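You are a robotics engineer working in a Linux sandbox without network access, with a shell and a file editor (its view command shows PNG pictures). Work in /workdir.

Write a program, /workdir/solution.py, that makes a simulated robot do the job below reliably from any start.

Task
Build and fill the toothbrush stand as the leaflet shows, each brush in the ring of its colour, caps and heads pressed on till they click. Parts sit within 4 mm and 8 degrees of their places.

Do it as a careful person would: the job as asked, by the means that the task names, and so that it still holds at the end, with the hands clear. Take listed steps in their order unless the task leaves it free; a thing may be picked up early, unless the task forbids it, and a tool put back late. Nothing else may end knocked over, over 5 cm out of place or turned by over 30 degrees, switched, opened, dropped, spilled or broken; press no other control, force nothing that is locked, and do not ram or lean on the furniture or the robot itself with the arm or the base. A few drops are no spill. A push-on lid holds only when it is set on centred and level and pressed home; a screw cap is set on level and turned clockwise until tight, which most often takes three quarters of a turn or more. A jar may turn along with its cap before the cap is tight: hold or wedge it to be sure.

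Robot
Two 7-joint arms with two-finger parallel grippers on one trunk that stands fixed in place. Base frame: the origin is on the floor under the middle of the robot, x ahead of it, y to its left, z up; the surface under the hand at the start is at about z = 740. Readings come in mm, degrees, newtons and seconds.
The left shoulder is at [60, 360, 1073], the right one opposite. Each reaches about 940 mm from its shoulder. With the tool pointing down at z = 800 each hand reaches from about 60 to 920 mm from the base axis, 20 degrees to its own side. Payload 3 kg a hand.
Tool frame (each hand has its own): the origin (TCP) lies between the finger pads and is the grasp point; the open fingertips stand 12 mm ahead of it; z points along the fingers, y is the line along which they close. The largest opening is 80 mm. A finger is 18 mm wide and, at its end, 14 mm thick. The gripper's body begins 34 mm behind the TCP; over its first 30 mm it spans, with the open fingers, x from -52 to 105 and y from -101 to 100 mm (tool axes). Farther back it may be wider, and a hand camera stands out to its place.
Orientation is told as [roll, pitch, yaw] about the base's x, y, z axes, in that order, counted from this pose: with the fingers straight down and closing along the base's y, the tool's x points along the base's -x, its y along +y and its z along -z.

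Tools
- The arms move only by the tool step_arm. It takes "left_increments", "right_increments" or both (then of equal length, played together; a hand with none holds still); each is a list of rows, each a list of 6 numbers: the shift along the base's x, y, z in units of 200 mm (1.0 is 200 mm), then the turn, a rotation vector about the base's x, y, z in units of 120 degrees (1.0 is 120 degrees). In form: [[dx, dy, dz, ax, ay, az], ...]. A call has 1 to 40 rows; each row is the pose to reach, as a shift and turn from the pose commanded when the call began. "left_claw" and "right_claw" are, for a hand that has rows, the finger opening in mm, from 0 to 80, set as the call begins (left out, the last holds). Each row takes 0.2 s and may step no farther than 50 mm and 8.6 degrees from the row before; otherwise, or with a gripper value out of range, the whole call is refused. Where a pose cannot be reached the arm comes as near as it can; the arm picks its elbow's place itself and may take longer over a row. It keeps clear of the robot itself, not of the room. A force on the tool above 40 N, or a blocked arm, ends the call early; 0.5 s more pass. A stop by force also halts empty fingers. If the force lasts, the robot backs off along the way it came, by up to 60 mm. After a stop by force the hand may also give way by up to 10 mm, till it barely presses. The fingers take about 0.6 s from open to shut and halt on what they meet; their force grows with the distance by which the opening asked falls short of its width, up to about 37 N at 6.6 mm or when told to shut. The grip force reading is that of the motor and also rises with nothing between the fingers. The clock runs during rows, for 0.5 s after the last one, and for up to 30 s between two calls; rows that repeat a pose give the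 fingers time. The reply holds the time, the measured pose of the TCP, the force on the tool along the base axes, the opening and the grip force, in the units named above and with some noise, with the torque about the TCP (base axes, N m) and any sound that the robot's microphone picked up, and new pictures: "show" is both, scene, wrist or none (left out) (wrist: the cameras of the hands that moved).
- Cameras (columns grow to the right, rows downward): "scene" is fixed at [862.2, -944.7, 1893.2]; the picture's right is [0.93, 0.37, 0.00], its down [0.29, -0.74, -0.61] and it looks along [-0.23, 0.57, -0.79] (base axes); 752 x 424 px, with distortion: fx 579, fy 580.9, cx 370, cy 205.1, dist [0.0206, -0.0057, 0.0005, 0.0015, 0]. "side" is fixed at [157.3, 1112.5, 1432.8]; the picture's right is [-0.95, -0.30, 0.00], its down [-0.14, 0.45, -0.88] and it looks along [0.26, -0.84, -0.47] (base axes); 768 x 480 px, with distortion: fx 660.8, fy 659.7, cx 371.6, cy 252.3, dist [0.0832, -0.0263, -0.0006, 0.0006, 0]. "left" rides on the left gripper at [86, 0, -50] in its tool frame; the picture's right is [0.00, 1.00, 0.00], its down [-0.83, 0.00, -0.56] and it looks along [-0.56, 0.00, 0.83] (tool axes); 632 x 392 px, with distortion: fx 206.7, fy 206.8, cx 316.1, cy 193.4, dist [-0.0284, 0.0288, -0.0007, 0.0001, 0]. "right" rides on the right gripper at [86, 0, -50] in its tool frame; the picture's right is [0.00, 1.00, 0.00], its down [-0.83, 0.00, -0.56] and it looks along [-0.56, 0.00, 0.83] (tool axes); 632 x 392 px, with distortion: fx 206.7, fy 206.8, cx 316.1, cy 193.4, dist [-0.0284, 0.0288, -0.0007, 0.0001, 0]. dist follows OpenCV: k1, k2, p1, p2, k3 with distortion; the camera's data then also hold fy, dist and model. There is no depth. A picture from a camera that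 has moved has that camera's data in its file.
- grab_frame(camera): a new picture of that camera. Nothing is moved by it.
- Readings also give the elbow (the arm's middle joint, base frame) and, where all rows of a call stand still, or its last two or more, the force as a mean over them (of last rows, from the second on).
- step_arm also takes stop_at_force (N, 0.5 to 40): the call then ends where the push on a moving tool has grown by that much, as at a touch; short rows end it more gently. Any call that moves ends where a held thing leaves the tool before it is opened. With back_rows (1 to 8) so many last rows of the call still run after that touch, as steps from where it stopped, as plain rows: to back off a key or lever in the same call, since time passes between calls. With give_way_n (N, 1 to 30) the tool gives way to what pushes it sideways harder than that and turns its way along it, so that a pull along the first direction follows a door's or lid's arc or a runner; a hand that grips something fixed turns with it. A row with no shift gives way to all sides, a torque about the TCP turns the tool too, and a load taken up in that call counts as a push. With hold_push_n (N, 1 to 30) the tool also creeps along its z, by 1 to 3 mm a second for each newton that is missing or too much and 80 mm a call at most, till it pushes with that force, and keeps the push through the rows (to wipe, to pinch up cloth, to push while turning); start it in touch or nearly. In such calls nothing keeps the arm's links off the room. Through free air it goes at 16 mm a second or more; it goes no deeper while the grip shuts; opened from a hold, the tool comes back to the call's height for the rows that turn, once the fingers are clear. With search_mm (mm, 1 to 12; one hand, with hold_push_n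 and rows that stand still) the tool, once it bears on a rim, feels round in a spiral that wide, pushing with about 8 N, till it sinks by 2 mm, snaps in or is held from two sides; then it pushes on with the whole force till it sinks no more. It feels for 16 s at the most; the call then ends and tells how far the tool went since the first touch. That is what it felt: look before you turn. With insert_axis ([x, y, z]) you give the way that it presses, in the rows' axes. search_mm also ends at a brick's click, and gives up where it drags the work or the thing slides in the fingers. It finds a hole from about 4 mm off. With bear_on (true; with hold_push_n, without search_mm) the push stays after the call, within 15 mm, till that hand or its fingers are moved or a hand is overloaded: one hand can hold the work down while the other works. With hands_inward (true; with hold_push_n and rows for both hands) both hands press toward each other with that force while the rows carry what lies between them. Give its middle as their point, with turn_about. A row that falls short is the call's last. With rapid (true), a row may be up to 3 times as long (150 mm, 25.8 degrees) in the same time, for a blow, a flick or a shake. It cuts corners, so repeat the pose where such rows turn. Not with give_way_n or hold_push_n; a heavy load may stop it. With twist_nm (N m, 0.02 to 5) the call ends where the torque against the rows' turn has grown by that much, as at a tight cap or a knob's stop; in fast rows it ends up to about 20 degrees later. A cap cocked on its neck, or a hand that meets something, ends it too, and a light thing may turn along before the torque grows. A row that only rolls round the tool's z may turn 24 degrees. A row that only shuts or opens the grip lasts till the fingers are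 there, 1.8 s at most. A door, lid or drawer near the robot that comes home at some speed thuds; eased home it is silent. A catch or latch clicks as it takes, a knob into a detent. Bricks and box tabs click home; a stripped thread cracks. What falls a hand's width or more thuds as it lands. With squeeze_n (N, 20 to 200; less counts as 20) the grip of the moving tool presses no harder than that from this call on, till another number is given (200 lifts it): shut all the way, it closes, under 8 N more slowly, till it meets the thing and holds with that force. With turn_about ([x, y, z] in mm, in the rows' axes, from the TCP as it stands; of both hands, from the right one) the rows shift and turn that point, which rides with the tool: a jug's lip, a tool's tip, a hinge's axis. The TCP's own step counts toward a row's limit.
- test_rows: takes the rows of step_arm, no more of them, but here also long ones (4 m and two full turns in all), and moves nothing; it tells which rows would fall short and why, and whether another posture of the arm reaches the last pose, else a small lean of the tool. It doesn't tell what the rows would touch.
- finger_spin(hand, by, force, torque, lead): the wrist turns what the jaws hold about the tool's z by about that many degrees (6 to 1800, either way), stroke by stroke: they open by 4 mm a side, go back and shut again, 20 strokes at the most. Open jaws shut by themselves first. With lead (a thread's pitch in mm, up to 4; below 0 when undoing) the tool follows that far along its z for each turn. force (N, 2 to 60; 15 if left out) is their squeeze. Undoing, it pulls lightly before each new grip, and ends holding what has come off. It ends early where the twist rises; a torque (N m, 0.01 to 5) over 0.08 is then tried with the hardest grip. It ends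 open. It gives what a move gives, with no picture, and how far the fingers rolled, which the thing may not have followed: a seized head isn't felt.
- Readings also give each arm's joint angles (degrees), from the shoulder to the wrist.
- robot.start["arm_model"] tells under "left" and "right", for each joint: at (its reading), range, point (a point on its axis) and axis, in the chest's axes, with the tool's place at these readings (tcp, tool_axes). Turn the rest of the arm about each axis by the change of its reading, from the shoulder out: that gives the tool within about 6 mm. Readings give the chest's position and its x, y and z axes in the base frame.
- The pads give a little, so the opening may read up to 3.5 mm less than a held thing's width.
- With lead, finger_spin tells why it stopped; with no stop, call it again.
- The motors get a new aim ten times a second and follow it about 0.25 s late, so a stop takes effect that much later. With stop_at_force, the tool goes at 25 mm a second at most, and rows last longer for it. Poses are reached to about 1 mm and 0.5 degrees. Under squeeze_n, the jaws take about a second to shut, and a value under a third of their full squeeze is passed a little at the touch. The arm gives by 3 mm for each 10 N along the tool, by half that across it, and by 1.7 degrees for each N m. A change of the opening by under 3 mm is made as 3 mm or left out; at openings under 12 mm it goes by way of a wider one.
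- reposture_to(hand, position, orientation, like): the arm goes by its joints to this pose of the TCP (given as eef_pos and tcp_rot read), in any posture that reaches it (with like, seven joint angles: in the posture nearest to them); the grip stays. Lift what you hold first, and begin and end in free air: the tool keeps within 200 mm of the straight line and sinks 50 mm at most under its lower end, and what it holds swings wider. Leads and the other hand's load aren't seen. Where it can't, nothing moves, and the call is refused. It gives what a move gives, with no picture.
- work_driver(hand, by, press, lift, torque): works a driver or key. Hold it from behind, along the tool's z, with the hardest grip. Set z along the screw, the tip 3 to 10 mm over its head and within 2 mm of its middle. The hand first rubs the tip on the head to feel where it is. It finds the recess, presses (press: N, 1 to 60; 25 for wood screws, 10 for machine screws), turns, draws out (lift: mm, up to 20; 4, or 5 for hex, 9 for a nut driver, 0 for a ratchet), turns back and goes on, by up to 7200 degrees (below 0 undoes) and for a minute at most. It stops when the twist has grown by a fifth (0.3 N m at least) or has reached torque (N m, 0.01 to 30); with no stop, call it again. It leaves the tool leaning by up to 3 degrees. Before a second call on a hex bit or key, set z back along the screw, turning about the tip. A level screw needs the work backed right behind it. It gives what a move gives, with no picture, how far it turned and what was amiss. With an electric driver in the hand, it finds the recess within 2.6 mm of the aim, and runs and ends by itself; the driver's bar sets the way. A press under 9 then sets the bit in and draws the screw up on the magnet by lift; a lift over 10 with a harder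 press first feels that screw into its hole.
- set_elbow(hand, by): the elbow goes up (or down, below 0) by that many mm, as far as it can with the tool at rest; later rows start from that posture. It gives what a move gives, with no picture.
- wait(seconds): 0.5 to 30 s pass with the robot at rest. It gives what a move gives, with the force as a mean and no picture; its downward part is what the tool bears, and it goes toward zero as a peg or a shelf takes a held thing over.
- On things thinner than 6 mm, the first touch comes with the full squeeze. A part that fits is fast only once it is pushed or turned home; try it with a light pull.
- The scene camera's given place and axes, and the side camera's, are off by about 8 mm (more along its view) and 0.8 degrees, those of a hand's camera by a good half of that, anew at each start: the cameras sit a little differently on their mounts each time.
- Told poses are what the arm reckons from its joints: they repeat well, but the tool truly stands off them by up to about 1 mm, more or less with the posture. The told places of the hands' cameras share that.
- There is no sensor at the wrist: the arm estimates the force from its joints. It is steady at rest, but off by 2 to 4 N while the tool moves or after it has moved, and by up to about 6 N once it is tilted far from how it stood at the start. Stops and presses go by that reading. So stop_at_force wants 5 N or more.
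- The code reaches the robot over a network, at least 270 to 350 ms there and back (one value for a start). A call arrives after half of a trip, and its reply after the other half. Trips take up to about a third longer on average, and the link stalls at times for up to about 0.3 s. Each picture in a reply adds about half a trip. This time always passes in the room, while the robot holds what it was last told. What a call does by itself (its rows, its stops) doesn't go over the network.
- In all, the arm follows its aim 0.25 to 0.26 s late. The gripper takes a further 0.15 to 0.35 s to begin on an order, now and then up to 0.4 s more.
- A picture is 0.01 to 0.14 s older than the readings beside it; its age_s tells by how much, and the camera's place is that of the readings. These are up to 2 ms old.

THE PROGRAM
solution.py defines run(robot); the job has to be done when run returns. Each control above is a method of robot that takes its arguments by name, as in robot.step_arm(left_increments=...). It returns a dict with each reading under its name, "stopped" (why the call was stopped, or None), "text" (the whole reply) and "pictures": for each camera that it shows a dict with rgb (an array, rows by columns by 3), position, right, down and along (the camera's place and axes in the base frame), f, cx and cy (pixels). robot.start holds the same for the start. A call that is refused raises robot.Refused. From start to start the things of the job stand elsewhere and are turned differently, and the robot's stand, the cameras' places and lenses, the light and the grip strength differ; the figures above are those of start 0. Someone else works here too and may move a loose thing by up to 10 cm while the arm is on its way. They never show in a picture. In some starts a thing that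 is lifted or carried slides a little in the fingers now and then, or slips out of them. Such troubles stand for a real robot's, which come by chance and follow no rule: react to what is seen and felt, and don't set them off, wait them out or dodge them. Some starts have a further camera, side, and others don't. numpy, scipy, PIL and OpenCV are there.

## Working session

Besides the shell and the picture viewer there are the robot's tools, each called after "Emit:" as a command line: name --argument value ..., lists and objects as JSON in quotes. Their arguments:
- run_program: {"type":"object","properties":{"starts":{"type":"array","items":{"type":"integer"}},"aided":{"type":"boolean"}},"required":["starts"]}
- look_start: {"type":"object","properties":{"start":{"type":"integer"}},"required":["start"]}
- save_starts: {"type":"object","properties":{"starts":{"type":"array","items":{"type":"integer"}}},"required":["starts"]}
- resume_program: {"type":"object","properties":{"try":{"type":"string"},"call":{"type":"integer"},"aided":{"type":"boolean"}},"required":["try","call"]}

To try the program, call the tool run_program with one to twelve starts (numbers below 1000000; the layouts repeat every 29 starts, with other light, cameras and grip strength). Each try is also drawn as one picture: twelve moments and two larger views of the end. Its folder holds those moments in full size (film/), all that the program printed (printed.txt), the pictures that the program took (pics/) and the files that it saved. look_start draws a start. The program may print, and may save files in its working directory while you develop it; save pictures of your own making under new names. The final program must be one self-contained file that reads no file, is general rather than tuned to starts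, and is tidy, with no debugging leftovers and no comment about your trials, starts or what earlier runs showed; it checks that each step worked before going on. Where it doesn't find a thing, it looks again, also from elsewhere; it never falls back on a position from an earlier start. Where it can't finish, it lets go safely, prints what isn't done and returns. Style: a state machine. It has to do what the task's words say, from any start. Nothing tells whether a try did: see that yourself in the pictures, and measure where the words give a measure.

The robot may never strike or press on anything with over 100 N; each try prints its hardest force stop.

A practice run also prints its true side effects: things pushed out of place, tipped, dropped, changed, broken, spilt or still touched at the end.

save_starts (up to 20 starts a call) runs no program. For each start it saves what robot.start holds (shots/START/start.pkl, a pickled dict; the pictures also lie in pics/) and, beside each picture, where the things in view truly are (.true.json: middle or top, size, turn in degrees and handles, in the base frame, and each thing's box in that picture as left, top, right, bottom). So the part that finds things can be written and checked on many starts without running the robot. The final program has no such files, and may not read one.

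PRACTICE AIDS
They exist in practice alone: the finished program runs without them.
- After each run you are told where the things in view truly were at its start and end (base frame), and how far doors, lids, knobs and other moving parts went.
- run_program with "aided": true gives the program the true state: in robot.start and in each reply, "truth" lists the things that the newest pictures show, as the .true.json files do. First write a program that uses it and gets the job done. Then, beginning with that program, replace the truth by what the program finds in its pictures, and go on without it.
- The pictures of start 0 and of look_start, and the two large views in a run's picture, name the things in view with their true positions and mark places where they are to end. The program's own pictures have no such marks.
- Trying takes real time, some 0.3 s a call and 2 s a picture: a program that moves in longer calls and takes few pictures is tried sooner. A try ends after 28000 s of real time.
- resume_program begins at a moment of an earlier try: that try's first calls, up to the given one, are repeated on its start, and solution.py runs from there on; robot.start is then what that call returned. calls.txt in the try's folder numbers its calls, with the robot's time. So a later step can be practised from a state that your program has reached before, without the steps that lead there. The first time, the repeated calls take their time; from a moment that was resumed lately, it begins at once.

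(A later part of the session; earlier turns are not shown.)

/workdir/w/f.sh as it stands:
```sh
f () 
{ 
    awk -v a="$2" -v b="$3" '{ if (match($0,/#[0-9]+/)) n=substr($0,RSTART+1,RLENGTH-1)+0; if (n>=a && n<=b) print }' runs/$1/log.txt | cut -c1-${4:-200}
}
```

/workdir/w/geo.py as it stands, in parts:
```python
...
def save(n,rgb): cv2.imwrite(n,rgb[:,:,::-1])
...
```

View /workdir/w/b.png

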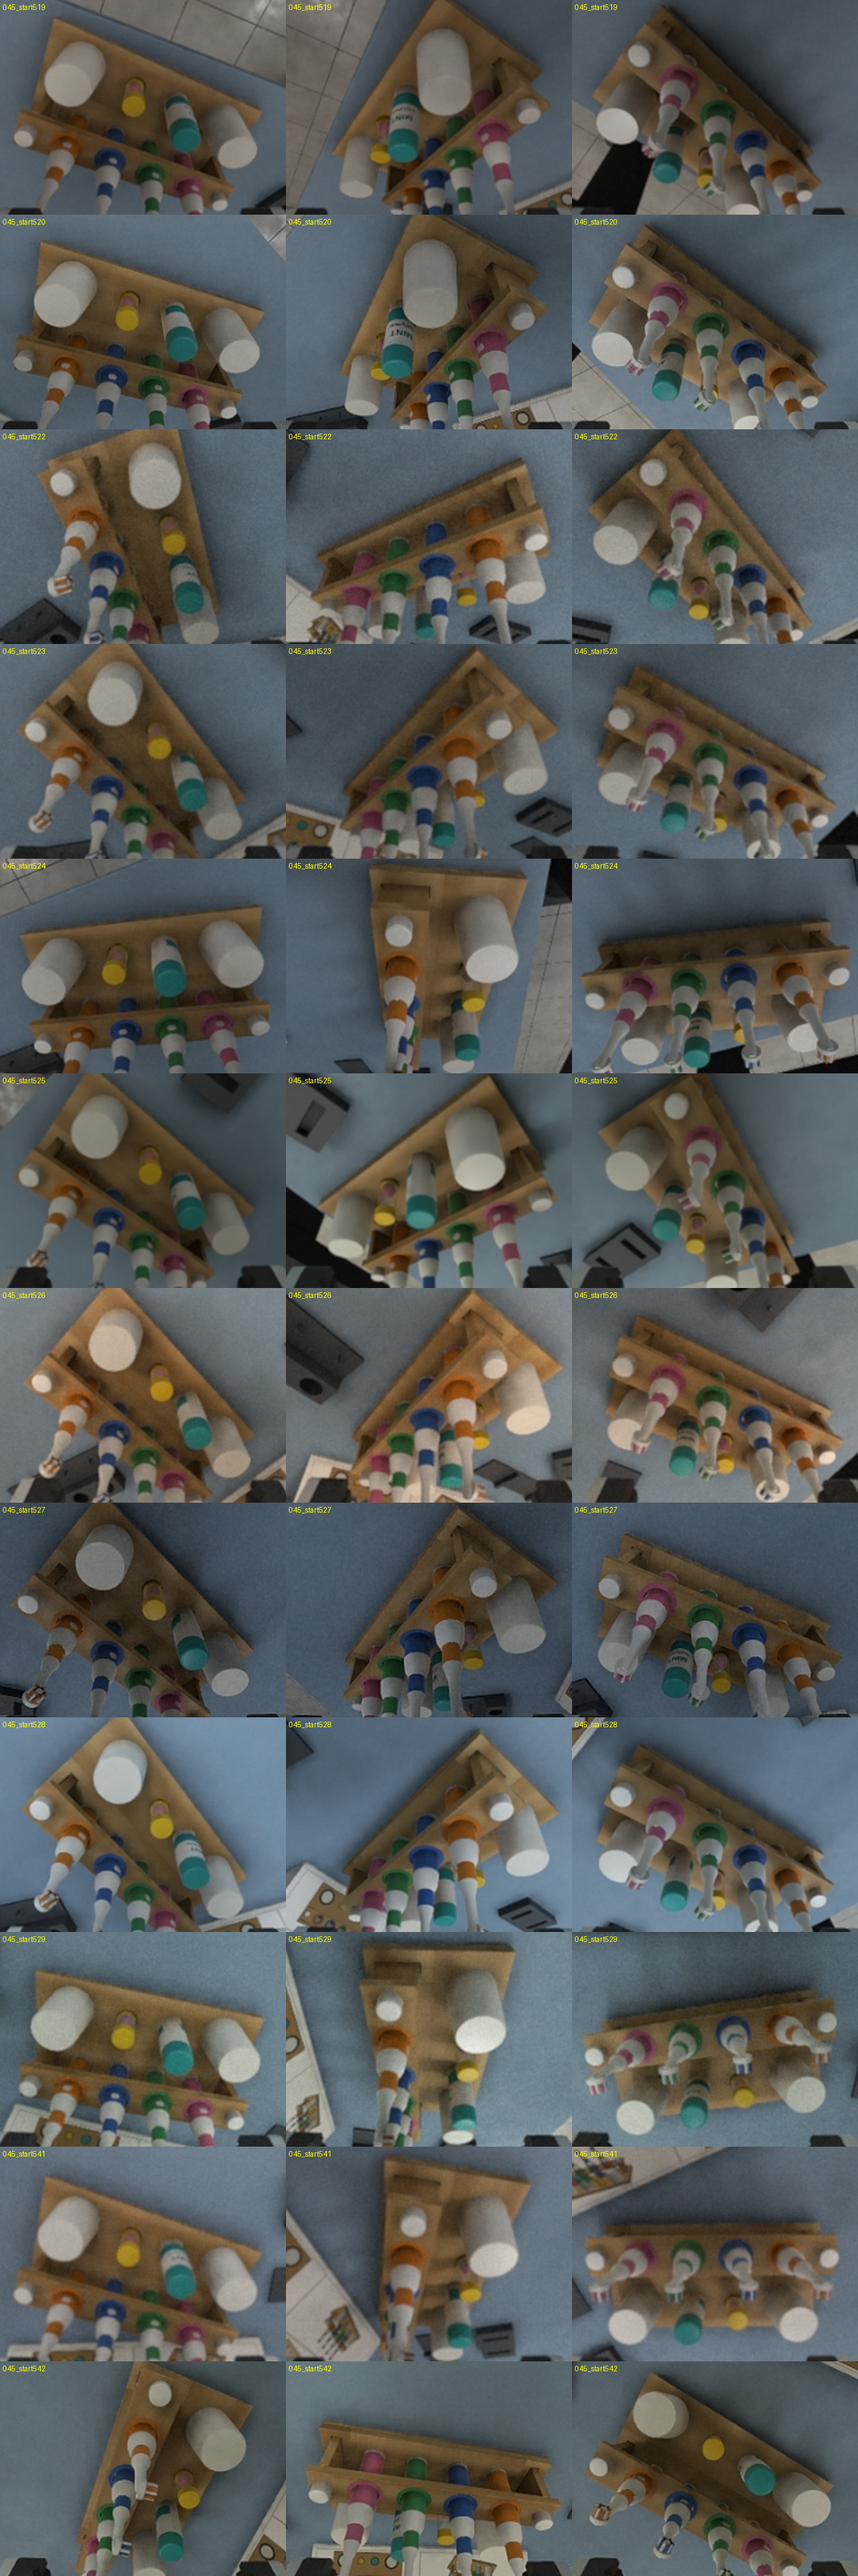

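View /workdir/w/a.png

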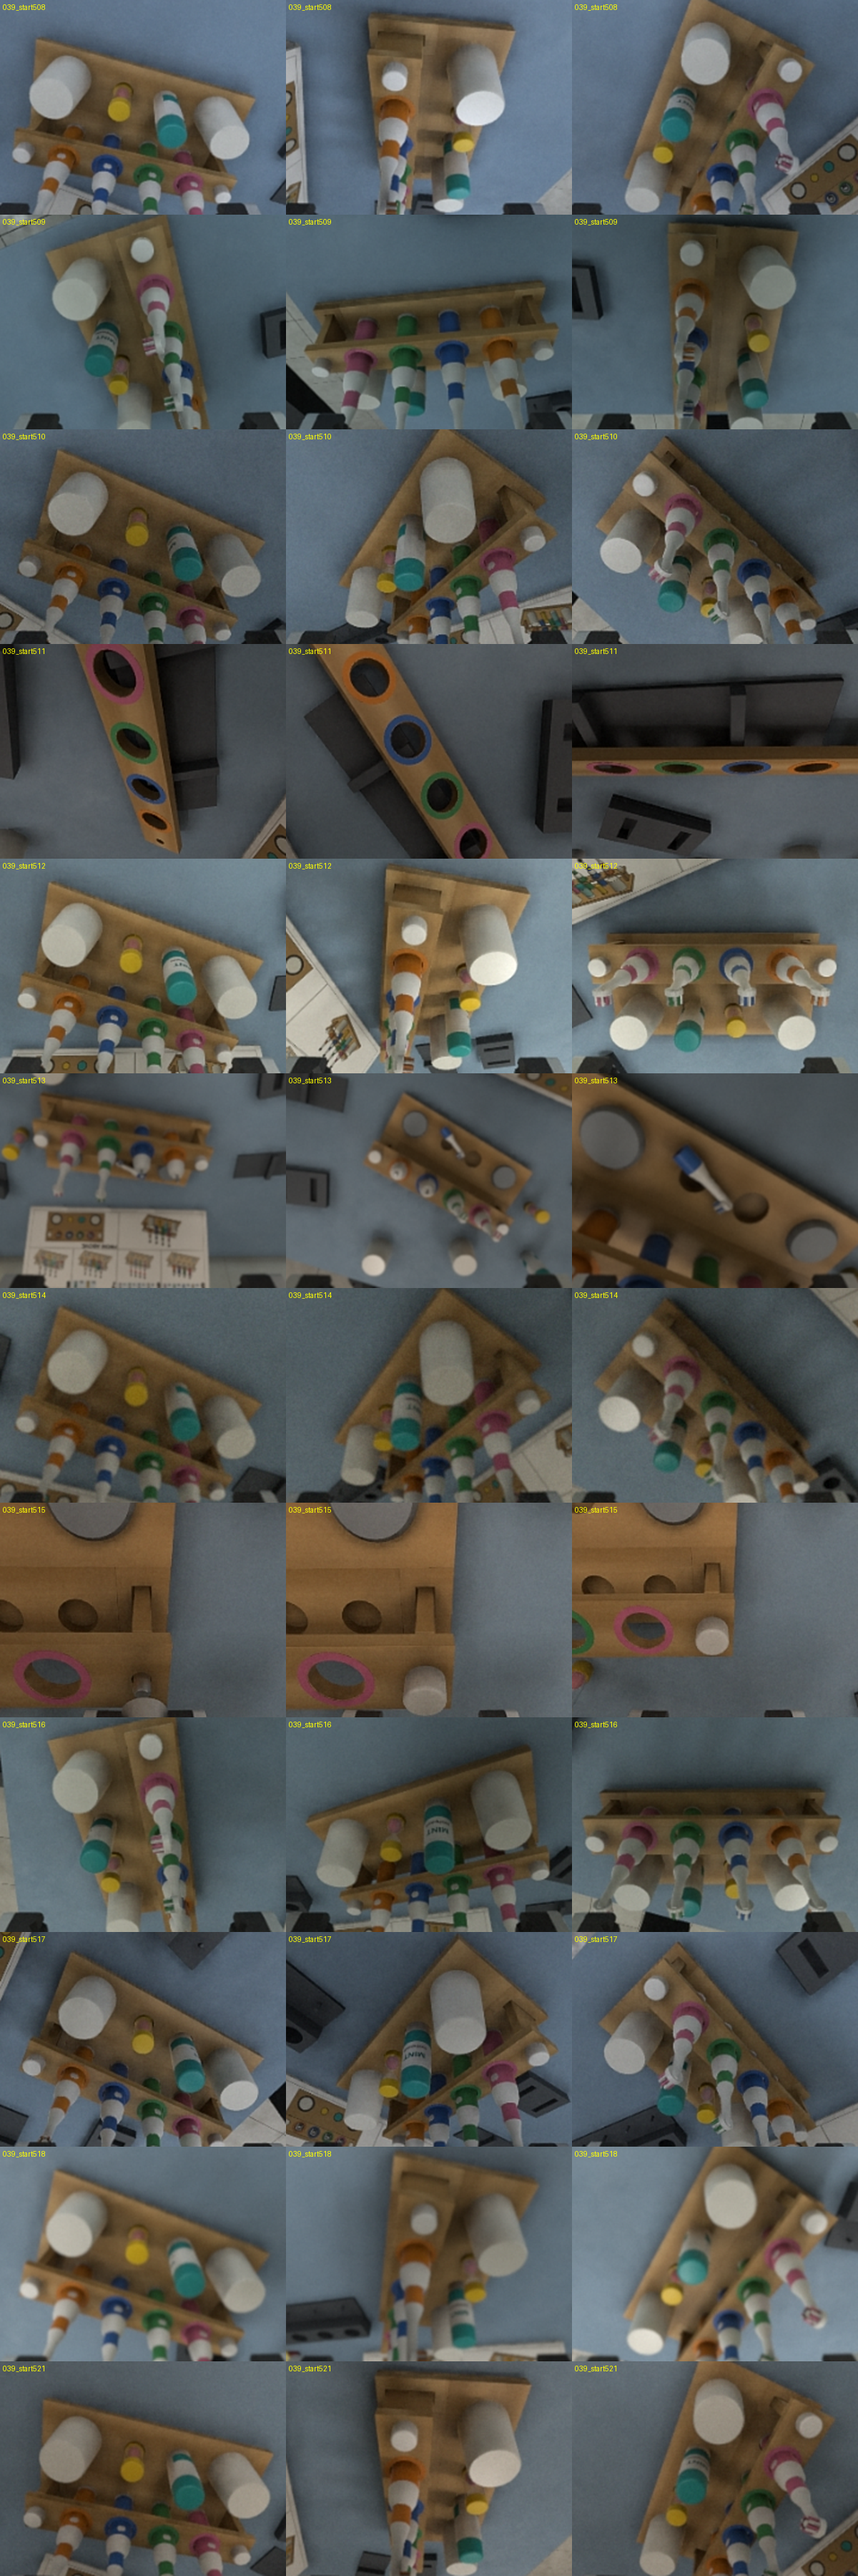

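```bash
cd /workdir; . w/f.sh; for r in runs/045_*; do echo -n "$(basename $r):$(grep -c ' snap' $r/log.txt) "; done; echo; f 045_start523 109 160 170 | grep -v "search\|locate" | grep -v "^   #.*w80\|^   #.*w79"| cut -c1-150; echo; f 045_start529 125 130 260
```

```text
045_start519:6 045_start520:6 045_start522:6 045_start523:6 045_start524:6 045_start525:6 045_start526:6 045_start527:6 045_start528:6 045_start529:6 045_start541:6 045_start542:6 
   #109 t299 r n2 [617.   -4.4 755.4] h-1/0 e[0. 0. 0.] 0.0 F[-0.2, -1.7, 0.8] w19.1 q3:13 {'squeeze_n': 200}   LOOK
  fit cap v1 d(tool)[-0.01, 0.57, -0.0] r[-0. -0.  0.] -> [617.1  -3.1 740.1] y-1.2 l0.0 q0.76/17 c0.38
== carry #109 ('cap', 'white', -122) 
   #110 t303 r n14 [ 728.5 -217.1  881.1] h-1/0 e[-0.6 -0.1 -0.2] 0.5 F[0.0, -0.3, -0.8] w19.1 q3:13    LOOK
== align #110 ('cap', 'white', -122) 
  fit base v1 d(tool)[0.41, 1.1, 0.04] r[-0.  0. -0.] -> [ 608.2 -174.   740. ] y179.7 l0.0 q0.92/169 c0.77
  fit shelf v1 d(tool)[-0.03, 0.13, -0.48] r[ 0. -0. -0.] -> [ 607.5 -214.4  806.4] y179.5 l0.0 q0.97/177 c1.00
  fit board v1 d(tool)[-0.34, -0.12, -0.04] r[-0.1  0.2 -0. ] -> [ 729.1 -214.7  748. ] y179.2 l0.2 q0.67/23 c0.00
   #111 t304 r n2 [ 728.9 -216.2  865.3] h0/0 e[-0.4 -0.1 -0. ] 0.3 F[-1.3, -1.8, 0.3] w19.1 q3:13    LOOK
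  SHIFT [-0.  -0.   6.5] r[0. 0. 0.]
== set_down #111 ('cap', 'white', -122) 
   #112 t306 r n2 [ 728.8 -216.6  881.9] h0/0 e[-0.1 -0.4  0.6] 0.0 F[-0.5, -1.3, -2.3] w19.1 q3:13    
== carry #113 ('cap', 'white', -122) 
   #114 t312 r n19 [ 550.8 -645.3  801.4] h-0/0 e[ 0.9  1.  -0.9] 0.5 F[-0.2, -1.9, 0.0] w18.6 q3:5    LOOK
   #115 t313 r n1 [ 549.8 -646.9  777.2] h0/1 e[-0.1 -0.6  0.9] 0.3 F[-0.3, -1.0, 0.3] w18.6 q3:4    
== lower #115 ('cap', 'white', -122) height 14.9 err(tool) [  0.1  -0.6 -14.9] heard False
   #116 t319 r n24 [ 550.  -646.7  756.4] h0/1 e[0.2 0.2 7.1] 0.2 F[-0.6, -1.1, 1.4] w18.6 q3:4 {'stop_at_force': 8}  22 (right hand): the force on th
== release #116 ('cap', 'white', -122) height -5.9 err(tool) [-0.1 -0.4  5.9] heard False
   #117 t320 r n2 [ 550.  -646.7  756.4] h0/1 e[0. 0. 0.] 0.1 F[-0.7, -1.2, 1.4] w39.7 q3:4 {'squeeze_n': 200}   
== verify #117 ('cap', 'white', -122) 
   #118 t322 r n3 [ 549.7 -646.2  780.8] h0/1 e[-0.3  0.5 -0.7] 0.0 F[-1.4, -2.4, -0.6] w39.7 q3:4    LOOK
   #119 t324 r n4 [ 549.5 -647.   826.2] h0/1 e[-0.5 -0.3  0.7] 0.0 F[-0.8, -1.0, -0.6] w39.7 q3:5    LOOK
  fit cap v2 d(tool)[0.77, -1.08, -0.01] r[-0.  0. -0.] -> [ 549.2 -646.1  740. ] y0.0 l0.0 q0.47/86 c0.69
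== next_step #119 ('cap', 'white', -122) 
== plan #119 ('cap', 'white', -122) 
== approach #120 ('cap', 'white', -122) cap right cost 4.2 spin -180 end [ 729.1 -214.7  816. ] tilt 0>0
   #121 t329 r n4 [ 549.8 -646.   827.9] h0/0 e[ 0.6  0.1 -0.5] 0.3 F[-0.6, -1.4, -0.8] w39.7 q3:5    LOOK
  fit cap v1 d(tool)[-1.0, -0.16, -0.0] r[-0.  0. -0.] -> [ 550.2 -646.2  740. ] y0.0 l0.0 q0.40/43 c0.70
   #122 t331 r n3 [ 549.5 -646.3  776.5] h0/0 e[-0.7 -0.1  0.1] 0.3 F[-0.3, -1.4, 0.4] w39.7 q3:4    LOOK
  fit cap v2 d(tool)[0.06, -0.83, 0.0] r[ 0. -0. -0.] -> [ 550.2 -647.1  740. ] y0.0 l0.0 q0.43/86 c0.75
== grasp #122 ('cap', 'white', -122) 
   #123 t332 r n1 [ 550.9 -647.1  772.5] h-0/0 e[ 0.7 -0.   0. ] 0.5 F[0.6, -1.1, -0.2] w39.7 q3:4    
   #124 t334 r n5 [ 549.7 -647.2  755.9] h0/0 e[-0.5 -0.1  0.5] 0.2 F[0.3, -0.1, 0.9] w39.7 q3:4 {'stop_at_force': 10}   
   #125 t336 r n1 [ 549.7 -646.8  755.6] h0/0 e[ 0.   0.4 -0.3] 0.1 F[0.2, -0.7, 0.7] w39.7 q3:4    LOOK
  fit cap v1 d(tool)[-0.57, -0.57, -0.01] r[-0. -0. -0.] -> [ 550.7 -647.6  740. ] y0.0 l0.0 q0.38/43 c0.76
   #126 t337 r n2 [ 549.9 -647.2  815.6] h0/0 e[ 0.2 -0.4 -0.9] 0.1 F[0.0, -1.5, -0.3] w39.7 q3:5    
== next_step #126 ('cap', 'white', -122) 
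== find #126 ('cap', 'white', -122) cap [ 550.2 -647.1  740. ] y0.0 l0.0
== examine #132 ('cap', 'white', -122) cap [ 550.2 -650.5  739.1] y2.3 l1.3
  orient cap [ 550.1 -650.4  740. ] y-0.4 l0.0 centre [ 550.1 -650.4  743.5] axis [0.0, -0.0, 1.0] b0.93
== next_step #141 ('cap', 'white', -122) 
== plan #141 ('cap', 'white', -122) 
== approach #142 ('cap', 'white', -122) cap right cost 4.2 spin -180 end [ 729.1 -214.7  816. ] tilt 0>0
   #143 t386 r n22 [ 549.3 -650.6  832. ] h7/2 e[ 0.9  0.4 -0.2] 0.3 F[-0.9, -0.6, -0.5] w39.7 q3:9    
   #144 t388 r n6 [ 549.6 -650.6  828.7] h30/0 e[-0.5 -0.2  0.3] 0.2 F[-1.5, 0.6, 0.1] w39.7 q3:13    LOOK
  fit cap v1 d(tool)[1.47, -1.83, -0.0] r[-0. -0.  0.] -> [ 549.7 -652.7  740. ] y-0.4 l0.0 q0.00/43 c0.00
== next_step #144 ('cap', 'white', -122) 
== find #144 ('cap', 'white', -122) cap [ 550.1 -650.4  740. ] y-0.4 l0.0
== examine #150 ('cap', 'white', -122) cap [ 587.1 -689.4  739.1] y-0.4 l1.6
  orient cap [ 587.  -688.7  740. ] y0.3 l0.0 centre [ 587.  -688.7  743.5] axis [0.0, 0.0, 1.0] b0.94
== next_step #156 ('cap', 'white', -122) 
== plan #156 ('cap', 'white', -122) 
== approach #157 ('cap', 'white', -122) cap right cost 4.0 spin -180 end [ 729.1 -214.7  816. ] tilt 0>0
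   #158 t423 r n13 [ 587.  -689.7  827.5] h30/0 e[ 0.  -1.  -0.9] 0.3 F[-0.9, -0.3, 0.1] w39.7 q3:25    LOOK
  fit cap v1 d(tool)[-0.0, 0.09, -0.01] r[ 0. -0. -0.] -> [ 586.9 -688.6  740. ] y0.3 l0.0 q0.91/43 c0.81
   #159 t425 r n3 [ 587.2 -687.9  777. ] h30/0 e[0.3 0.7 0.6] 0.2 F[-0.7, -1.1, 0.5] w39.7 q3:24    LOOK
  fit cap v2 d(tool)[0.07, -0.12, -0.02] r[ 0. -0. -0.] -> [ 586.9 -688.8  740. ] y0.3 l0.0 q0.96/86 c0.79
== grasp #159 ('cap', 'white', -122) 
   #160 t426 r n1 [ 587.  -689.2  772.6] h30/0 e[ 0.1 -0.4 -0.4] 0.2 F[-1.6, -0.4, 0.4] w39.7 q3:23    

== approach #126 ('cap', 'white', -122) cap left cost 6.4 spin -10 end [792.2  33.3 816. ] tilt 14>14
   #127 t343 l n22 [769.2  58.9 869.8] h50/29 e[  85.9 -275.1   33.2] 118.1 F[1.1, 0.1, 0.8] w40.5 q3:-2    
== back_off #127 ('cap', 'white', -122) 
   #129 t344 l n1 [764.4  61.1 909.3] h50/29 e[-0.2  0.2 -0.5] 0.1 F[1.2, 1.1, 1.1] w40.5 q3:-2    
== next_step #129 ('cap', 'white', -122) 
== plan #129 ('cap', 'white', -122) 
   cannot follow left [792.2  33.3 833.2] 179 left hand would fall short: row 1, 2, 3, 4, 5, 6 (row 1: the arm is stretched; short by 15.0 mm and 48.0 degrees; another posture of the arm reaches the last pose)
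   cannot follow left [792.2  33.3 833.2] 169 left hand would fall short: row 1, 2, 3, 4, 5, 6 (row 1: the arm is stretched; short by 15.0 mm and 48.0 degrees; another posture of the arm reaches the last pose)
   cannot follow left [792.2  33.3 833.2] 159 left hand would fall short: row 1, 2, 3, 4, 5, 6 (row 1: the arm is stretched; short by 15.0 mm and 48.0 degrees; another posture of the arm reaches the last pose)
```

Emit:
run_program --starts '[530,531,532,533,534,535,536,537,538,539,540,543]'

```text
start 530: the program ran to its end; ended at 1223 s after 355 calls; force stops 0; side effects: none; picture: runs/046_start530/film.png
truly, at the start (base frame, mm): bamboo base middle [627.0, -29.0, 753.0], turned -79.0 degrees; side board middle [639.0, 238.0, 784.0], turned -90.0 degrees; rinsing cup middle [620.0, 341.0, 775.0], turned 160.0 degrees; side board middle [639.0, 178.0, 784.0], turned -90.0 degrees; rinsing cup middle [504.0, 389.0, 775.0], turned 153.0 degrees; brush shelf middle [738.0, 311.0, 762.0], turned -88.0 degrees; pink brush handle middle [685.0, -362.0, 810.0], turned -91.0 degrees; green brush handle middle [686.0, -262.0, 810.0], turned -91.0 degrees; blue brush handle middle [685.0, -412.0, 810.0], turned -91.0 degrees; orange brush handle middle [686.0, -312.0, 810.0], turned -91.0 degrees; toothpaste dispenser middle [472.0, -92.0, 789.0], turned -21.0 degrees; sand timer middle [719.0, -559.0, 774.0], turned -91.0 degrees; pin cap middle [500.0, 238.0, 747.0], turned 22.0 degrees; pin cap middle [449.0, 247.0, 747.0], turned 84.0 degrees; pink brush head middle [635.0, -311.0, 778.0], turned -91.0 degrees; green brush head middle [634.0, -411.0, 778.0], turned -91.0 degrees
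truly, at the end (base frame, mm): bamboo base middle [627.0, -29.0, 753.0], turned -79.0 degrees; side board middle [643.0, 99.0, 787.0], turned -79.0 degrees; rinsing cup middle [573.0, 59.0, 793.0], turned 160.0 degrees; side board middle [690.0, -140.0, 787.0], turned -79.0 degrees; rinsing cup middle [610.0, -130.0, 793.0], turned -40.0 degrees; brush shelf middle [667.0, -20.0, 811.0], turned -79.0 degrees; pink brush handle middle [652.0, 56.0, 812.0], turned -79.0 degrees; green brush handle middle [662.0, 5.0, 812.0], turned -79.0 degrees; blue brush handle middle [671.0, -46.0, 812.0], turned -79.0 degrees; orange brush handle middle [682.0, -97.0, 812.0], turned -79.0 degrees; toothpaste dispenser middle [587.0, -9.0, 797.0], turned -16.0 degrees; sand timer middle [597.0, -63.0, 782.0], turned -91.0 degrees; pin cap middle [643.0, 99.0, 823.0], turned 18.0 degrees; pin cap middle [690.0, -140.0, 823.0], turned 86.0 degrees; pink brush head middle [651.0, 56.0, 892.0], turned -80.0 degrees; green brush head middle [660.0, 5.0, 892.0], turned -78.0 degrees
find #87 cap cap [500.6 2; plan #102 cap ; shift #290 timer; The stand is built and filled.
| placed 17 calls 355 cpu 329

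start 531: the program ran to its end; ended at 1299 s after 377 calls; force stops 0; side effects: none; picture: runs/046_start531/film.png
truly, at the start (base frame, mm): bamboo base middle [521.0, -140.0, 753.0], turned -33.0 degrees; side board middle [454.0, 171.0, 784.0], turned -121.0 degrees; rinsing cup middle [437.0, 260.0, 775.0], turned 94.0 degrees; side board middle [423.0, 119.0, 784.0], turned -121.0 degrees; rinsing cup middle [442.0, 368.0, 775.0], turned -170.0 degrees; brush shelf middle [610.0, 185.0, 762.0], turned -93.0 degrees; pink brush handle middle [646.0, -424.0, 810.0], turned -78.0 degrees; green brush handle middle [625.0, -326.0, 810.0], turned -78.0 degrees; blue brush handle middle [656.0, -473.0, 810.0], turned -78.0 degrees; orange brush handle middle [635.0, -375.0, 810.0], turned -78.0 degrees; toothpaste dispenser middle [395.0, -329.0, 789.0], turned -177.0 degrees; sand timer middle [561.0, -549.0, 774.0], turned -150.0 degrees; pin cap middle [794.0, 87.0, 747.0], turned 70.0 degrees; pin cap middle [385.0, 37.0, 747.0], turned 109.0 degrees; pink brush head middle [586.0, -386.0, 778.0], turned -78.0 degrees; green brush head middle [607.0, -484.0, 778.0], turned -78.0 degrees
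truly, at the end (base frame, mm): bamboo base middle [521.0, -140.0, 753.0], turned -33.0 degrees; side board middle [645.0, -173.0, 787.0], turned 147.0 degrees; rinsing cup middle [583.0, -223.0, 793.0], turned -13.0 degrees; side board middle [440.0, -40.0, 787.0], turned -33.0 degrees; rinsing cup middle [421.0, -119.0, 793.0], turned -34.0 degrees; brush shelf middle [543.0, -107.0, 811.0], turned -33.0 degrees; pink brush handle middle [477.0, -65.0, 812.0], turned -33.0 degrees; green brush handle middle [520.0, -93.0, 812.0], turned -33.0 degrees; blue brush handle middle [564.0, -121.0, 812.0], turned -33.0 degrees; orange brush handle middle [608.0, -149.0, 812.0], turned -33.0 degrees; toothpaste dispenser middle [479.0, -155.0, 797.0], turned 119.0 degrees; sand timer middle [525.0, -185.0, 782.0], turned -153.0 degrees; pin cap middle [645.0, -173.0, 823.0], turned 68.0 degrees; pin cap middle [440.0, -40.0, 823.0], turned 110.0 degrees; pink brush head middle [476.0, -66.0, 892.0], turned -34.0 degrees; green brush head middle [520.0, -94.0, 892.0], turned -32.0 degrees
slipped #298 cup ; find #300 cup cup [433.  1; plan #312 cup ; plan #353 cup ; The stand is built and filled.
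| placed 17 calls 377 cpu 366

start 532: the program ran to its end; ended at 1235 s after 363 calls; force stops 0; side effects: none; picture: runs/046_start532/film.png
truly, at the start (base frame, mm): bamboo base middle [548.0, -186.0, 753.0], turned -131.0 degrees; side board middle [505.0, 153.0, 784.0], turned -64.0 degrees; rinsing cup middle [395.0, 107.0, 775.0], turned 35.0 degrees; side board middle [531.0, 99.0, 784.0], turned -64.0 degrees; rinsing cup middle [384.0, 198.0, 775.0], turned -147.0 degrees; brush shelf middle [662.0, 148.0, 762.0], turned -86.0 degrees; pink brush handle middle [655.0, -487.0, 810.0], turned -91.0 degrees; green brush handle middle [657.0, -387.0, 810.0], turned -91.0 degrees; blue brush handle middle [654.0, -537.0, 810.0], turned -91.0 degrees; orange brush handle middle [656.0, -437.0, 810.0], turned -91.0 degrees; toothpaste dispenser middle [740.0, -645.0, 789.0], turned 37.0 degrees; sand timer middle [434.0, -444.0, 774.0], turned 134.0 degrees; pin cap middle [416.0, 325.0, 747.0], turned 57.0 degrees; pin cap middle [558.0, 299.0, 747.0], turned -49.0 degrees; pink brush head middle [606.0, -436.0, 778.0], turned -91.0 degrees; green brush head middle [604.0, -536.0, 778.0], turned -91.0 degrees
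truly, at the end (base frame, mm): bamboo base middle [548.0, -186.0, 753.0], turned -131.0 degrees; side board middle [498.0, -305.0, 787.0], turned -131.0 degrees; rinsing cup middle [585.0, -90.0, 793.0], turned 122.0 degrees; side board middle [659.0, -121.0, 787.0], turned -131.0 degrees; rinsing cup middle [458.0, -234.0, 793.0], turned -9.0 degrees; brush shelf middle [579.0, -213.0, 811.0], turned -131.0 degrees; pink brush handle middle [630.0, -154.0, 812.0], turned -132.0 degrees; green brush handle middle [596.0, -193.0, 812.0], turned -131.0 degrees; blue brush handle middle [561.0, -233.0, 812.0], turned -131.0 degrees; orange brush handle middle [527.0, -272.0, 812.0], turned -133.0 degrees; toothpaste dispenser middle [540.0, -142.0, 797.0], turned 37.0 degrees; sand timer middle [503.0, -183.0, 782.0], turned 152.0 degrees; pin cap middle [498.0, -305.0, 823.0], turned -74.0 degrees; pin cap middle [659.0, -121.0, 823.0], turned -161.0 degrees; pink brush head middle [629.0, -153.0, 892.0], turned -131.0 degrees; green brush head middle [595.0, -192.0, 892.0], turned -130.0 degrees
shift #218 head; slipped #306 cup ; find #308 cup cup [422.2  ; plan #320 cup ; The stand is built and filled.
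| placed 17 calls 363 cpu 334

start 533: the program ran to its end; ended at 1148 s after 340 calls; force stops 0; side effects: none; picture: runs/046_start533/film.png
truly, at the start (base frame, mm): bamboo base middle [481.0, -24.0, 753.0], turned 28.0 degrees; side board middle [469.0, 221.0, 784.0], turned -106.0 degrees; rinsing cup middle [483.0, 371.0, 775.0], turned -32.0 degrees; side board middle [452.0, 163.0, 784.0], turned -106.0 degrees; rinsing cup middle [340.0, 260.0, 775.0], turned 161.0 degrees; brush shelf middle [603.0, 281.0, 762.0], turned -104.0 degrees; pink brush handle middle [570.0, -295.0, 810.0], turned -84.0 degrees; green brush handle middle [560.0, -196.0, 810.0], turned -84.0 degrees; blue brush handle middle [575.0, -345.0, 810.0], turned -84.0 degrees; orange brush handle middle [565.0, -245.0, 810.0], turned -84.0 degrees; toothpaste dispenser middle [625.0, -483.0, 789.0], turned -34.0 degrees; sand timer middle [638.0, -258.0, 774.0], turned -81.0 degrees; pin cap middle [372.0, 164.0, 747.0], turned -165.0 degrees; pin cap middle [411.0, 288.0, 747.0], turned 95.0 degrees; pink brush head middle [515.0, -250.0, 778.0], turned -84.0 degrees; green brush head middle [525.0, -350.0, 778.0], turned -84.0 degrees
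truly, at the end (base frame, mm): bamboo base middle [481.0, -24.0, 753.0], turned 28.0 degrees; side board middle [354.0, -44.0, 787.0], turned -152.0 degrees; rinsing cup middle [412.0, -100.0, 793.0], turned -139.0 degrees; side board middle [570.0, 68.0, 787.0], turned -152.0 degrees; rinsing cup middle [583.0, -11.0, 793.0], turned 159.0 degrees; brush shelf middle [462.0, 11.0, 811.0], turned 27.0 degrees; pink brush handle middle [393.0, -25.0, 812.0], turned 27.0 degrees; green brush handle middle [439.0, 0.0, 812.0], turned 28.0 degrees; blue brush handle middle [485.0, 24.0, 812.0], turned 28.0 degrees; orange brush handle middle [531.0, 47.0, 812.0], turned 28.0 degrees; toothpaste dispenser middle [473.0, -68.0, 797.0], turned -37.0 degrees; sand timer middle [522.0, -42.0, 782.0], turned -77.0 degrees; pin cap middle [354.0, -44.0, 823.0], turned -163.0 degrees; pin cap middle [570.0, 68.0, 823.0], turned 92.0 degrees; pink brush head middle [393.0, -26.0, 892.0], turned 27.0 degrees; green brush head middle [439.0, -1.0, 892.0], turned 28.0 degrees
shift #322 cup; The stand is built and filled.
| placed 17 calls 340 cpu 324

start 534: the program ran to its end; ended at 1226 s after 360 calls; force stops 0; side effects: none; picture: runs/046_start534/film.png
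truly, at the start (base frame, mm): bamboo base middle [514.0, 63.0, 753.0], turned -90.0 degrees; side board middle [485.0, 347.0, 784.0], turned -78.0 degrees; rinsing cup middle [387.0, 556.0, 775.0], turned 31.0 degrees; side board middle [498.0, 288.0, 784.0], turned -78.0 degrees; rinsing cup middle [356.0, 244.0, 775.0], turned -180.0 degrees; brush shelf middle [616.0, 381.0, 762.0], turned -106.0 degrees; pink brush handle middle [624.0, -275.0, 810.0], turned -85.0 degrees; green brush handle middle [616.0, -176.0, 810.0], turned -85.0 degrees; blue brush handle middle [628.0, -325.0, 810.0], turned -85.0 degrees; orange brush handle middle [620.0, -226.0, 810.0], turned -85.0 degrees; toothpaste dispenser middle [401.0, -112.0, 789.0], turned 97.0 degrees; sand timer middle [380.0, -2.0, 774.0], turned -177.0 degrees; pin cap middle [441.0, 406.0, 747.0], turned 7.0 degrees; pin cap middle [312.0, 101.0, 747.0], turned -146.0 degrees; pink brush head middle [570.0, -230.0, 778.0], turned -85.0 degrees; green brush head middle [578.0, -329.0, 778.0], turned -85.0 degrees
truly, at the end (base frame, mm): bamboo base middle [514.0, 63.0, 753.0], turned -90.0 degrees; side board middle [556.0, -59.0, 787.0], turned -90.0 degrees; rinsing cup middle [479.0, -34.0, 793.0], turned -42.0 degrees; side board middle [554.0, 185.0, 787.0], turned -90.0 degrees; rinsing cup middle [477.0, 159.0, 793.0], turned 173.0 degrees; brush shelf middle [555.0, 64.0, 811.0], turned -89.0 degrees; pink brush handle middle [553.0, 141.0, 812.0], turned -88.0 degrees; green brush handle middle [554.0, 90.0, 812.0], turned -89.0 degrees; blue brush handle middle [555.0, 37.0, 812.0], turned -89.0 degrees; orange brush handle middle [555.0, -14.0, 812.0], turned -89.0 degrees; toothpaste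 dispenser middle [477.0, 90.0, 797.0], turned 99.0 degrees; sand timer middle [479.0, 34.0, 782.0], turned 21.0 degrees; pin cap middle [556.0, -59.0, 823.0], turned 4.0 degrees; pin cap middle [554.0, 185.0, 823.0], turned -147.0 degrees; pink brush head middle [552.0, 141.0, 892.0], turned -89.0 degrees; green brush head middle [553.0, 90.0, 892.0], turned -91.0 degrees
shift #110 cap; set_down #110 cap ; plan #118 cap ; shift #325 cup; shift #327 cup; The stand is built and filled.
| placed 17 calls 360 cpu 336

start 535: the simulator could not run this start; take another

start 536: the program ran to its end; ended at 1285 s after 362 calls; force stops 0; side effects: none; picture: runs/046_start536/film.png
truly, at the start (base frame, mm): bamboo base middle [509.0, -2.0, 753.0], turned -95.0 degrees; side board middle [448.0, 316.0, 784.0], turned -91.0 degrees; rinsing cup middle [353.0, -109.0, 775.0], turned -109.0 degrees; side board middle [447.0, 256.0, 784.0], turned -91.0 degrees; rinsing cup middle [359.0, 184.0, 775.0], turned 112.0 degrees; brush shelf middle [603.0, 304.0, 762.0], turned -81.0 degrees; pink brush handle middle [646.0, -354.0, 810.0], turned -92.0 degrees; green brush handle middle [649.0, -254.0, 810.0], turned -92.0 degrees; blue brush handle middle [644.0, -404.0, 810.0], turned -92.0 degrees; orange brush handle middle [647.0, -304.0, 810.0], turned -92.0 degrees; toothpaste dispenser middle [361.0, -436.0, 789.0], turned -74.0 degrees; sand timer middle [388.0, -254.0, 774.0], turned 40.0 degrees; pin cap middle [399.0, 110.0, 747.0], turned -92.0 degrees; pin cap middle [503.0, 389.0, 747.0], turned -61.0 degrees; pink brush head middle [597.0, -302.0, 778.0], turned -92.0 degrees; green brush head middle [594.0, -402.0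, 778.0], turned -92.0 degrees
truly, at the end (base frame, mm): bamboo base middle [509.0, -2.0, 753.0], turned -95.0 degrees; side board middle [540.0, -126.0, 787.0], turned -95.0 degrees; rinsing cup middle [482.0, 97.0, 793.0], turned -114.0 degrees; side board middle [559.0, 117.0, 787.0], turned -95.0 degrees; rinsing cup middle [466.0, -95.0, 793.0], turned 76.0 degrees; brush shelf middle [550.0, -4.0, 811.0], turned -94.0 degrees; pink brush handle middle [556.0, 74.0, 812.0], turned -99.0 degrees; green brush handle middle [551.0, 21.0, 812.0], turned -91.0 degrees; blue brush handle middle [548.0, -31.0, 812.0], turned -95.0 degrees; orange brush handle middle [544.0, -82.0, 812.0], turned -94.0 degrees; toothpaste dispenser middle [476.0, 28.0, 797.0], turned 164.0 degrees; sand timer middle [472.0, -27.0, 782.0], turned -125.0 degrees; pin cap middle [559.0, 117.0, 823.0], turned -92.0 degrees; pin cap middle [540.0, -126.0, 823.0], turned -65.0 degrees; pink brush head middle [555.0, 74.0, 892.0], turned -94.0 degrees; green brush head middle [549.0, 21.0, 892.0], turned -95.0 degrees
find #111 cap cap [502.3 3; plan #123 cap ; shift #234 head; The stand is built and filled.
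| placed 17 calls 362 cpu 362

start 537: the program ran to its end; ended at 1252 s after 367 calls; force stops 0; side effects: none; picture: runs/046_start537/film.png
truly, at the start (base frame, mm): bamboo base middle [698.0, -125.0, 753.0], turned -85.0 degrees; side board middle [650.0, 185.0, 784.0], turned -90.0 degrees; rinsing cup middle [449.0, 129.0, 775.0], turned 60.0 degrees; side board middle [650.0, 125.0, 784.0], turned -90.0 degrees; rinsing cup middle [486.0, 38.0, 775.0], turned -151.0 degrees; brush shelf middle [739.0, 266.0, 762.0], turned -88.0 degrees; pink brush handle middle [801.0, -458.0, 810.0], turned -97.0 degrees; green brush handle middle [814.0, -359.0, 810.0], turned -97.0 degrees; blue brush handle middle [795.0, -508.0, 810.0], turned -97.0 degrees; orange brush handle middle [808.0, -409.0, 810.0], turned -97.0 degrees; toothpaste dispenser middle [490.0, -131.0, 789.0], turned 166.0 degrees; sand timer middle [619.0, -392.0, 774.0], turned -30.0 degrees; pin cap middle [522.0, 252.0, 747.0], turned -31.0 degrees; pin cap middle [568.0, 205.0, 747.0], turned -114.0 degrees; pink brush head middle [758.0, -402.0, 778.0], turned -97.0 degrees; green brush head middle [745.0, -501.0, 778.0], turned -97.0 degrees
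truly, at the end (base frame, mm): bamboo base middle [698.0, -125.0, 753.0], turned -85.0 degrees; side board middle [728.0, -1.0, 787.0], turned -85.0 degrees; rinsing cup middle [671.0, -224.0, 793.0], turned 59.0 degrees; side board middle [749.0, -243.0, 787.0], turned -85.0 degrees; rinsing cup middle [654.0, -33.0, 793.0], turned -167.0 degrees; brush shelf middle [739.0, -122.0, 811.0], turned -85.0 degrees; pink brush handle middle [732.0, -44.0, 812.0], turned -85.0 degrees; green brush handle middle [736.0, -96.0, 812.0], turned -83.0 degrees; blue brush handle middle [741.0, -148.0, 812.0], turned -85.0 degrees; orange brush handle middle [745.0, -200.0, 812.0], turned -86.0 degrees; toothpaste dispenser middle [660.0, -101.0, 797.0], turned 163.0 degrees; sand timer middle [666.0, -156.0, 782.0], turned -93.0 degrees; pin cap middle [749.0, -243.0, 823.0], turned -34.0 degrees; pin cap middle [728.0, 0.0, 823.0], turned -118.0 degrees; pink brush head middle [730.0, -44.0, 892.0], turned -85.0 degrees; green brush head middle [735.0, -96.0, 892.0], turned -84.0 degrees
plan #152 handle ; shift #231 head; shift #350 cup; The stand is built and filled.
| placed 17 calls 367 cpu 342

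start 538: the simulator could not run this start; take another

start 539: the program ran to its end; ended at 1124 s after 335 calls; force stops 0; side effects: none; picture: runs/046_start539/film.png
truly, at the start (base frame, mm): bamboo base middle [652.0, 15.0, 753.0], turned -74.0 degrees; side board middle [649.0, 361.0, 784.0], turned -87.0 degrees; rinsing cup middle [558.0, 268.0, 775.0], turned 142.0 degrees; side board middle [652.0, 302.0, 784.0], turned -87.0 degrees; rinsing cup middle [494.0, 420.0, 775.0], turned 86.0 degrees; brush shelf middle [803.0, 401.0, 762.0], turned -78.0 degrees; pink brush handle middle [782.0, -321.0, 810.0], turned -93.0 degrees; green brush handle middle [787.0, -221.0, 810.0], turned -93.0 degrees; blue brush handle middle [779.0, -371.0, 810.0], turned -93.0 degrees; orange brush handle middle [784.0, -271.0, 810.0], turned -93.0 degrees; toothpaste dispenser middle [533.0, -341.0, 789.0], turned 32.0 degrees; sand timer middle [506.0, -281.0, 774.0], turned 78.0 degrees; pin cap middle [455.0, 285.0, 747.0], turned 23.0 degrees; pin cap middle [567.0, 392.0, 747.0], turned -107.0 degrees; pink brush head middle [734.0, -269.0, 778.0], turned -93.0 degrees; green brush head middle [729.0, -369.0, 778.0], turned -93.0 degrees
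truly, at the end (base frame, mm): bamboo base middle [652.0, 15.0, 753.0], turned -74.0 degrees; side board middle [724.0, -91.0, 787.0], turned -74.0 degrees; rinsing cup middle [591.0, 97.0, 793.0], turned -152.0 degrees; side board middle [657.0, 144.0, 787.0], turned -74.0 degrees; rinsing cup middle [644.0, -87.0, 793.0], turned -109.0 degrees; brush shelf middle [691.0, 26.0, 811.0], turned -74.0 degrees; pink brush handle middle [670.0, 101.0, 812.0], turned -74.0 degrees; green brush handle middle [684.0, 51.0, 812.0], turned -75.0 degrees; blue brush handle middle [697.0, 1.0, 812.0], turned -73.0 degrees; orange brush handle middle [712.0, -49.0, 812.0], turned -73.0 degrees; toothpaste dispenser middle [610.0, 32.0, 797.0], turned 29.0 degrees; sand timer middle [626.0, -22.0, 782.0], turned -37.0 degrees; pin cap middle [724.0, -91.0, 823.0], turned 19.0 degrees; pin cap middle [657.0, 144.0, 823.0], turned -100.0 degrees; pink brush head middle [669.0, 101.0, 892.0], turned -74.0 degrees; green brush head middle [683.0, 50.0, 892.0], turned -74.0 degrees
The stand is built and filled.
| placed 17 calls 335 cpu 324

start 540: the program ran to its end; ended at 1237 s after 360 calls; force stops 0; side effects: none; picture: runs/046_start540/film.png
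truly, at the start (base frame, mm): bamboo base middle [574.0, 8.0, 753.0], turned 171.0 degrees; side board middle [589.0, 400.0, 784.0], turned -118.0 degrees; rinsing cup middle [491.0, 186.0, 775.0], turned -110.0 degrees; side board middle [561.0, 347.0, 784.0], turned -118.0 degrees; rinsing cup middle [453.0, 329.0, 775.0], turned -102.0 degrees; brush shelf middle [715.0, 341.0, 762.0], turned -87.0 degrees; pink brush handle middle [665.0, -279.0, 810.0], turned -91.0 degrees; green brush handle middle [667.0, -179.0, 810.0], turned -91.0 degrees; blue brush handle middle [664.0, -329.0, 810.0], turned -91.0 degrees; orange brush handle middle [666.0, -229.0, 810.0], turned -91.0 degrees; toothpaste dispenser middle [471.0, -212.0, 789.0], turned -16.0 degrees; sand timer middle [531.0, -123.0, 774.0], turned -21.0 degrees; pin cap middle [500.0, 599.0, 747.0], turned -118.0 degrees; pin cap middle [496.0, 496.0, 747.0], turned -52.0 degrees; pink brush head middle [616.0, -228.0, 778.0], turned -91.0 degrees; green brush head middle [614.0, -328.0, 778.0], turned -91.0 degrees
truly, at the end (base frame, mm): bamboo base middle [574.0, 8.0, 753.0], turned 171.0 degrees; side board middle [689.0, -50.0, 787.0], turned 172.0 degrees; rinsing cup middle [675.0, 29.0, 793.0], turned -114.0 degrees; side board middle [448.0, -13.0, 787.0], turned 171.0 degrees; rinsing cup middle [485.0, 59.0, 793.0], turned -42.0 degrees; brush shelf middle [568.0, -30.0, 811.0], turned 171.0 degrees; pink brush handle middle [646.0, -42.0, 812.0], turned 172.0 degrees; green brush handle middle [593.0, -35.0, 812.0], turned 171.0 degrees; blue brush handle middle [543.0, -27.0, 812.0], turned 172.0 degrees; orange brush handle middle [491.0, -20.0, 812.0], turned 170.0 degrees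; toothpaste dispenser middle [607.0, 40.0, 797.0], turned -15.0 degrees; sand timer middle [552.0, 47.0, 782.0], turned 109.0 degrees; pin cap middle [689.0, -50.0, 823.0], turned -118.0 degrees; pin cap middle [448.0, -13.0, 823.0], turned -64.0 degrees; pink brush head middle [646.0, -41.0, 892.0], turned 172.0 degrees; green brush head middle [593.0, -34.0, 892.0], turned 171.0 degrees
find #108 cap cap [497.3 4; plan #122 cap ; The stand is built and filled.
| placed 17 calls 360 cpu 356

start 543: the simulator could not run this start; take another
```

```bash
cd /workdir; ls -la runs/046_start535 runs/046_start538 runs/046_start543 2>&1 | head -30; for r in runs/046_*; do echo -n "$(basename $r):$(grep -c ' snap' $r/log.txt 2>/dev/null) "; done; echo; df -h /workdir | tail -1; du -sh runs/046_start530; free -g | head -2; cd w; sed -i 's/^W,H=400,300/W,H=320,240/' endpics.py; cat > endpics.py <<'E'
import sys,glob
from PIL import Image, ImageDraw
runs=[r for a in sys.argv[1:] for r in sorted(glob.glob('/workdir/runs/'+a)) if glob.glob(r+'/pics/*.png')]
W,H=240,200
im=Image.new('RGB',(W*6,H*((len(runs)+1)//2)))
for i,r in enumerate(runs):
    ps=sorted(p for p in glob.glob(r+'/pics/*.png') if 'left' in p or 'right' in p)[-3:]
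    for j,p in enumerate(ps):
        a=Image.open(p).crop((196,100,436,300)).resize((W,H),Image.LANCZOS).point(lambda v:min(255,v*1.35))
        if j==0: ImageDraw.Draw(a).text((4,4),r.split('/')[-1],fill='yellow')
        im.paste(a,(W*(j+3*(i%2)),H*(i//2)))
im.save('/workdir/w/a.png')
E
python3 endpics.py '046_*'
```

```text
runs/046_start535:
total 164
drwxr-xr-x   5 agent agent   4096 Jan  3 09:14 .
drwxr-xr-x 163 agent agent   4096 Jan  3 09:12 ..
drwxr-xr-x   2 agent agent   4096 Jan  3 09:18 .link
-rw-r--r--   1 agent agent  17635 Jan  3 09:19 log.txt
drwxr-xr-x   2 agent agent   4096 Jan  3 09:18 pics
-rw-r--r--   1 agent agent     66 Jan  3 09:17 printed.txt
-rw-r--r--   1 agent agent 117463 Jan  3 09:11 solution.py
drwxr-xr-x   2 agent agent   4096 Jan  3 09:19 states

runs/046_start538:
total 156
drwxr-xr-x   5 agent agent   4096 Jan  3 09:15 .
drwxr-xr-x 163 agent agent   4096 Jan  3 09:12 ..
drwxr-xr-x   2 agent agent   4096 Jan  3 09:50 .link
-rw-r--r--   1 agent agent  14828 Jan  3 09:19 log.txt
drwxr-xr-x   2 agent agent   4096 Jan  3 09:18 pics
-rw-r--r--   1 agent agent     17 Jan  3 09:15 printed.txt
-rw-r--r--   1 agent agent 117463 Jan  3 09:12 solution.py
drwxr-xr-x   2 agent agent   4096 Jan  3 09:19 states

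runs/046_start543:
total 156
drwxr-xr-x   5 agent agent   4096 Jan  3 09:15 .
drwxr-xr-x 163 agent agent   4096 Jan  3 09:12 ..
drwxr-xr-x   2 agent agent   4096 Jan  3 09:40 .link
-rw-r--r--   1 agent agent  15440 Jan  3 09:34 log.txt
drwxr-xr-x   2 agent agent   4096 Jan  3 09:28 pics
-rw-r--r--   1 agent agent     27 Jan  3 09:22 printed.txt
046_start530:6 046_start531:6 046_start532:6 046_start533:6 046_start534:6 046_start535:0 046_start536:6 046_start537:6 046_start538:0 046_start539:6 046_start540:6 046_start543:0 
/dev/vda        252G   11G   72G  13% /
118M	runs/046_start530
               total        used        free      shared  buff/cache   available
Mem:               3           0           2           0           0           3
```

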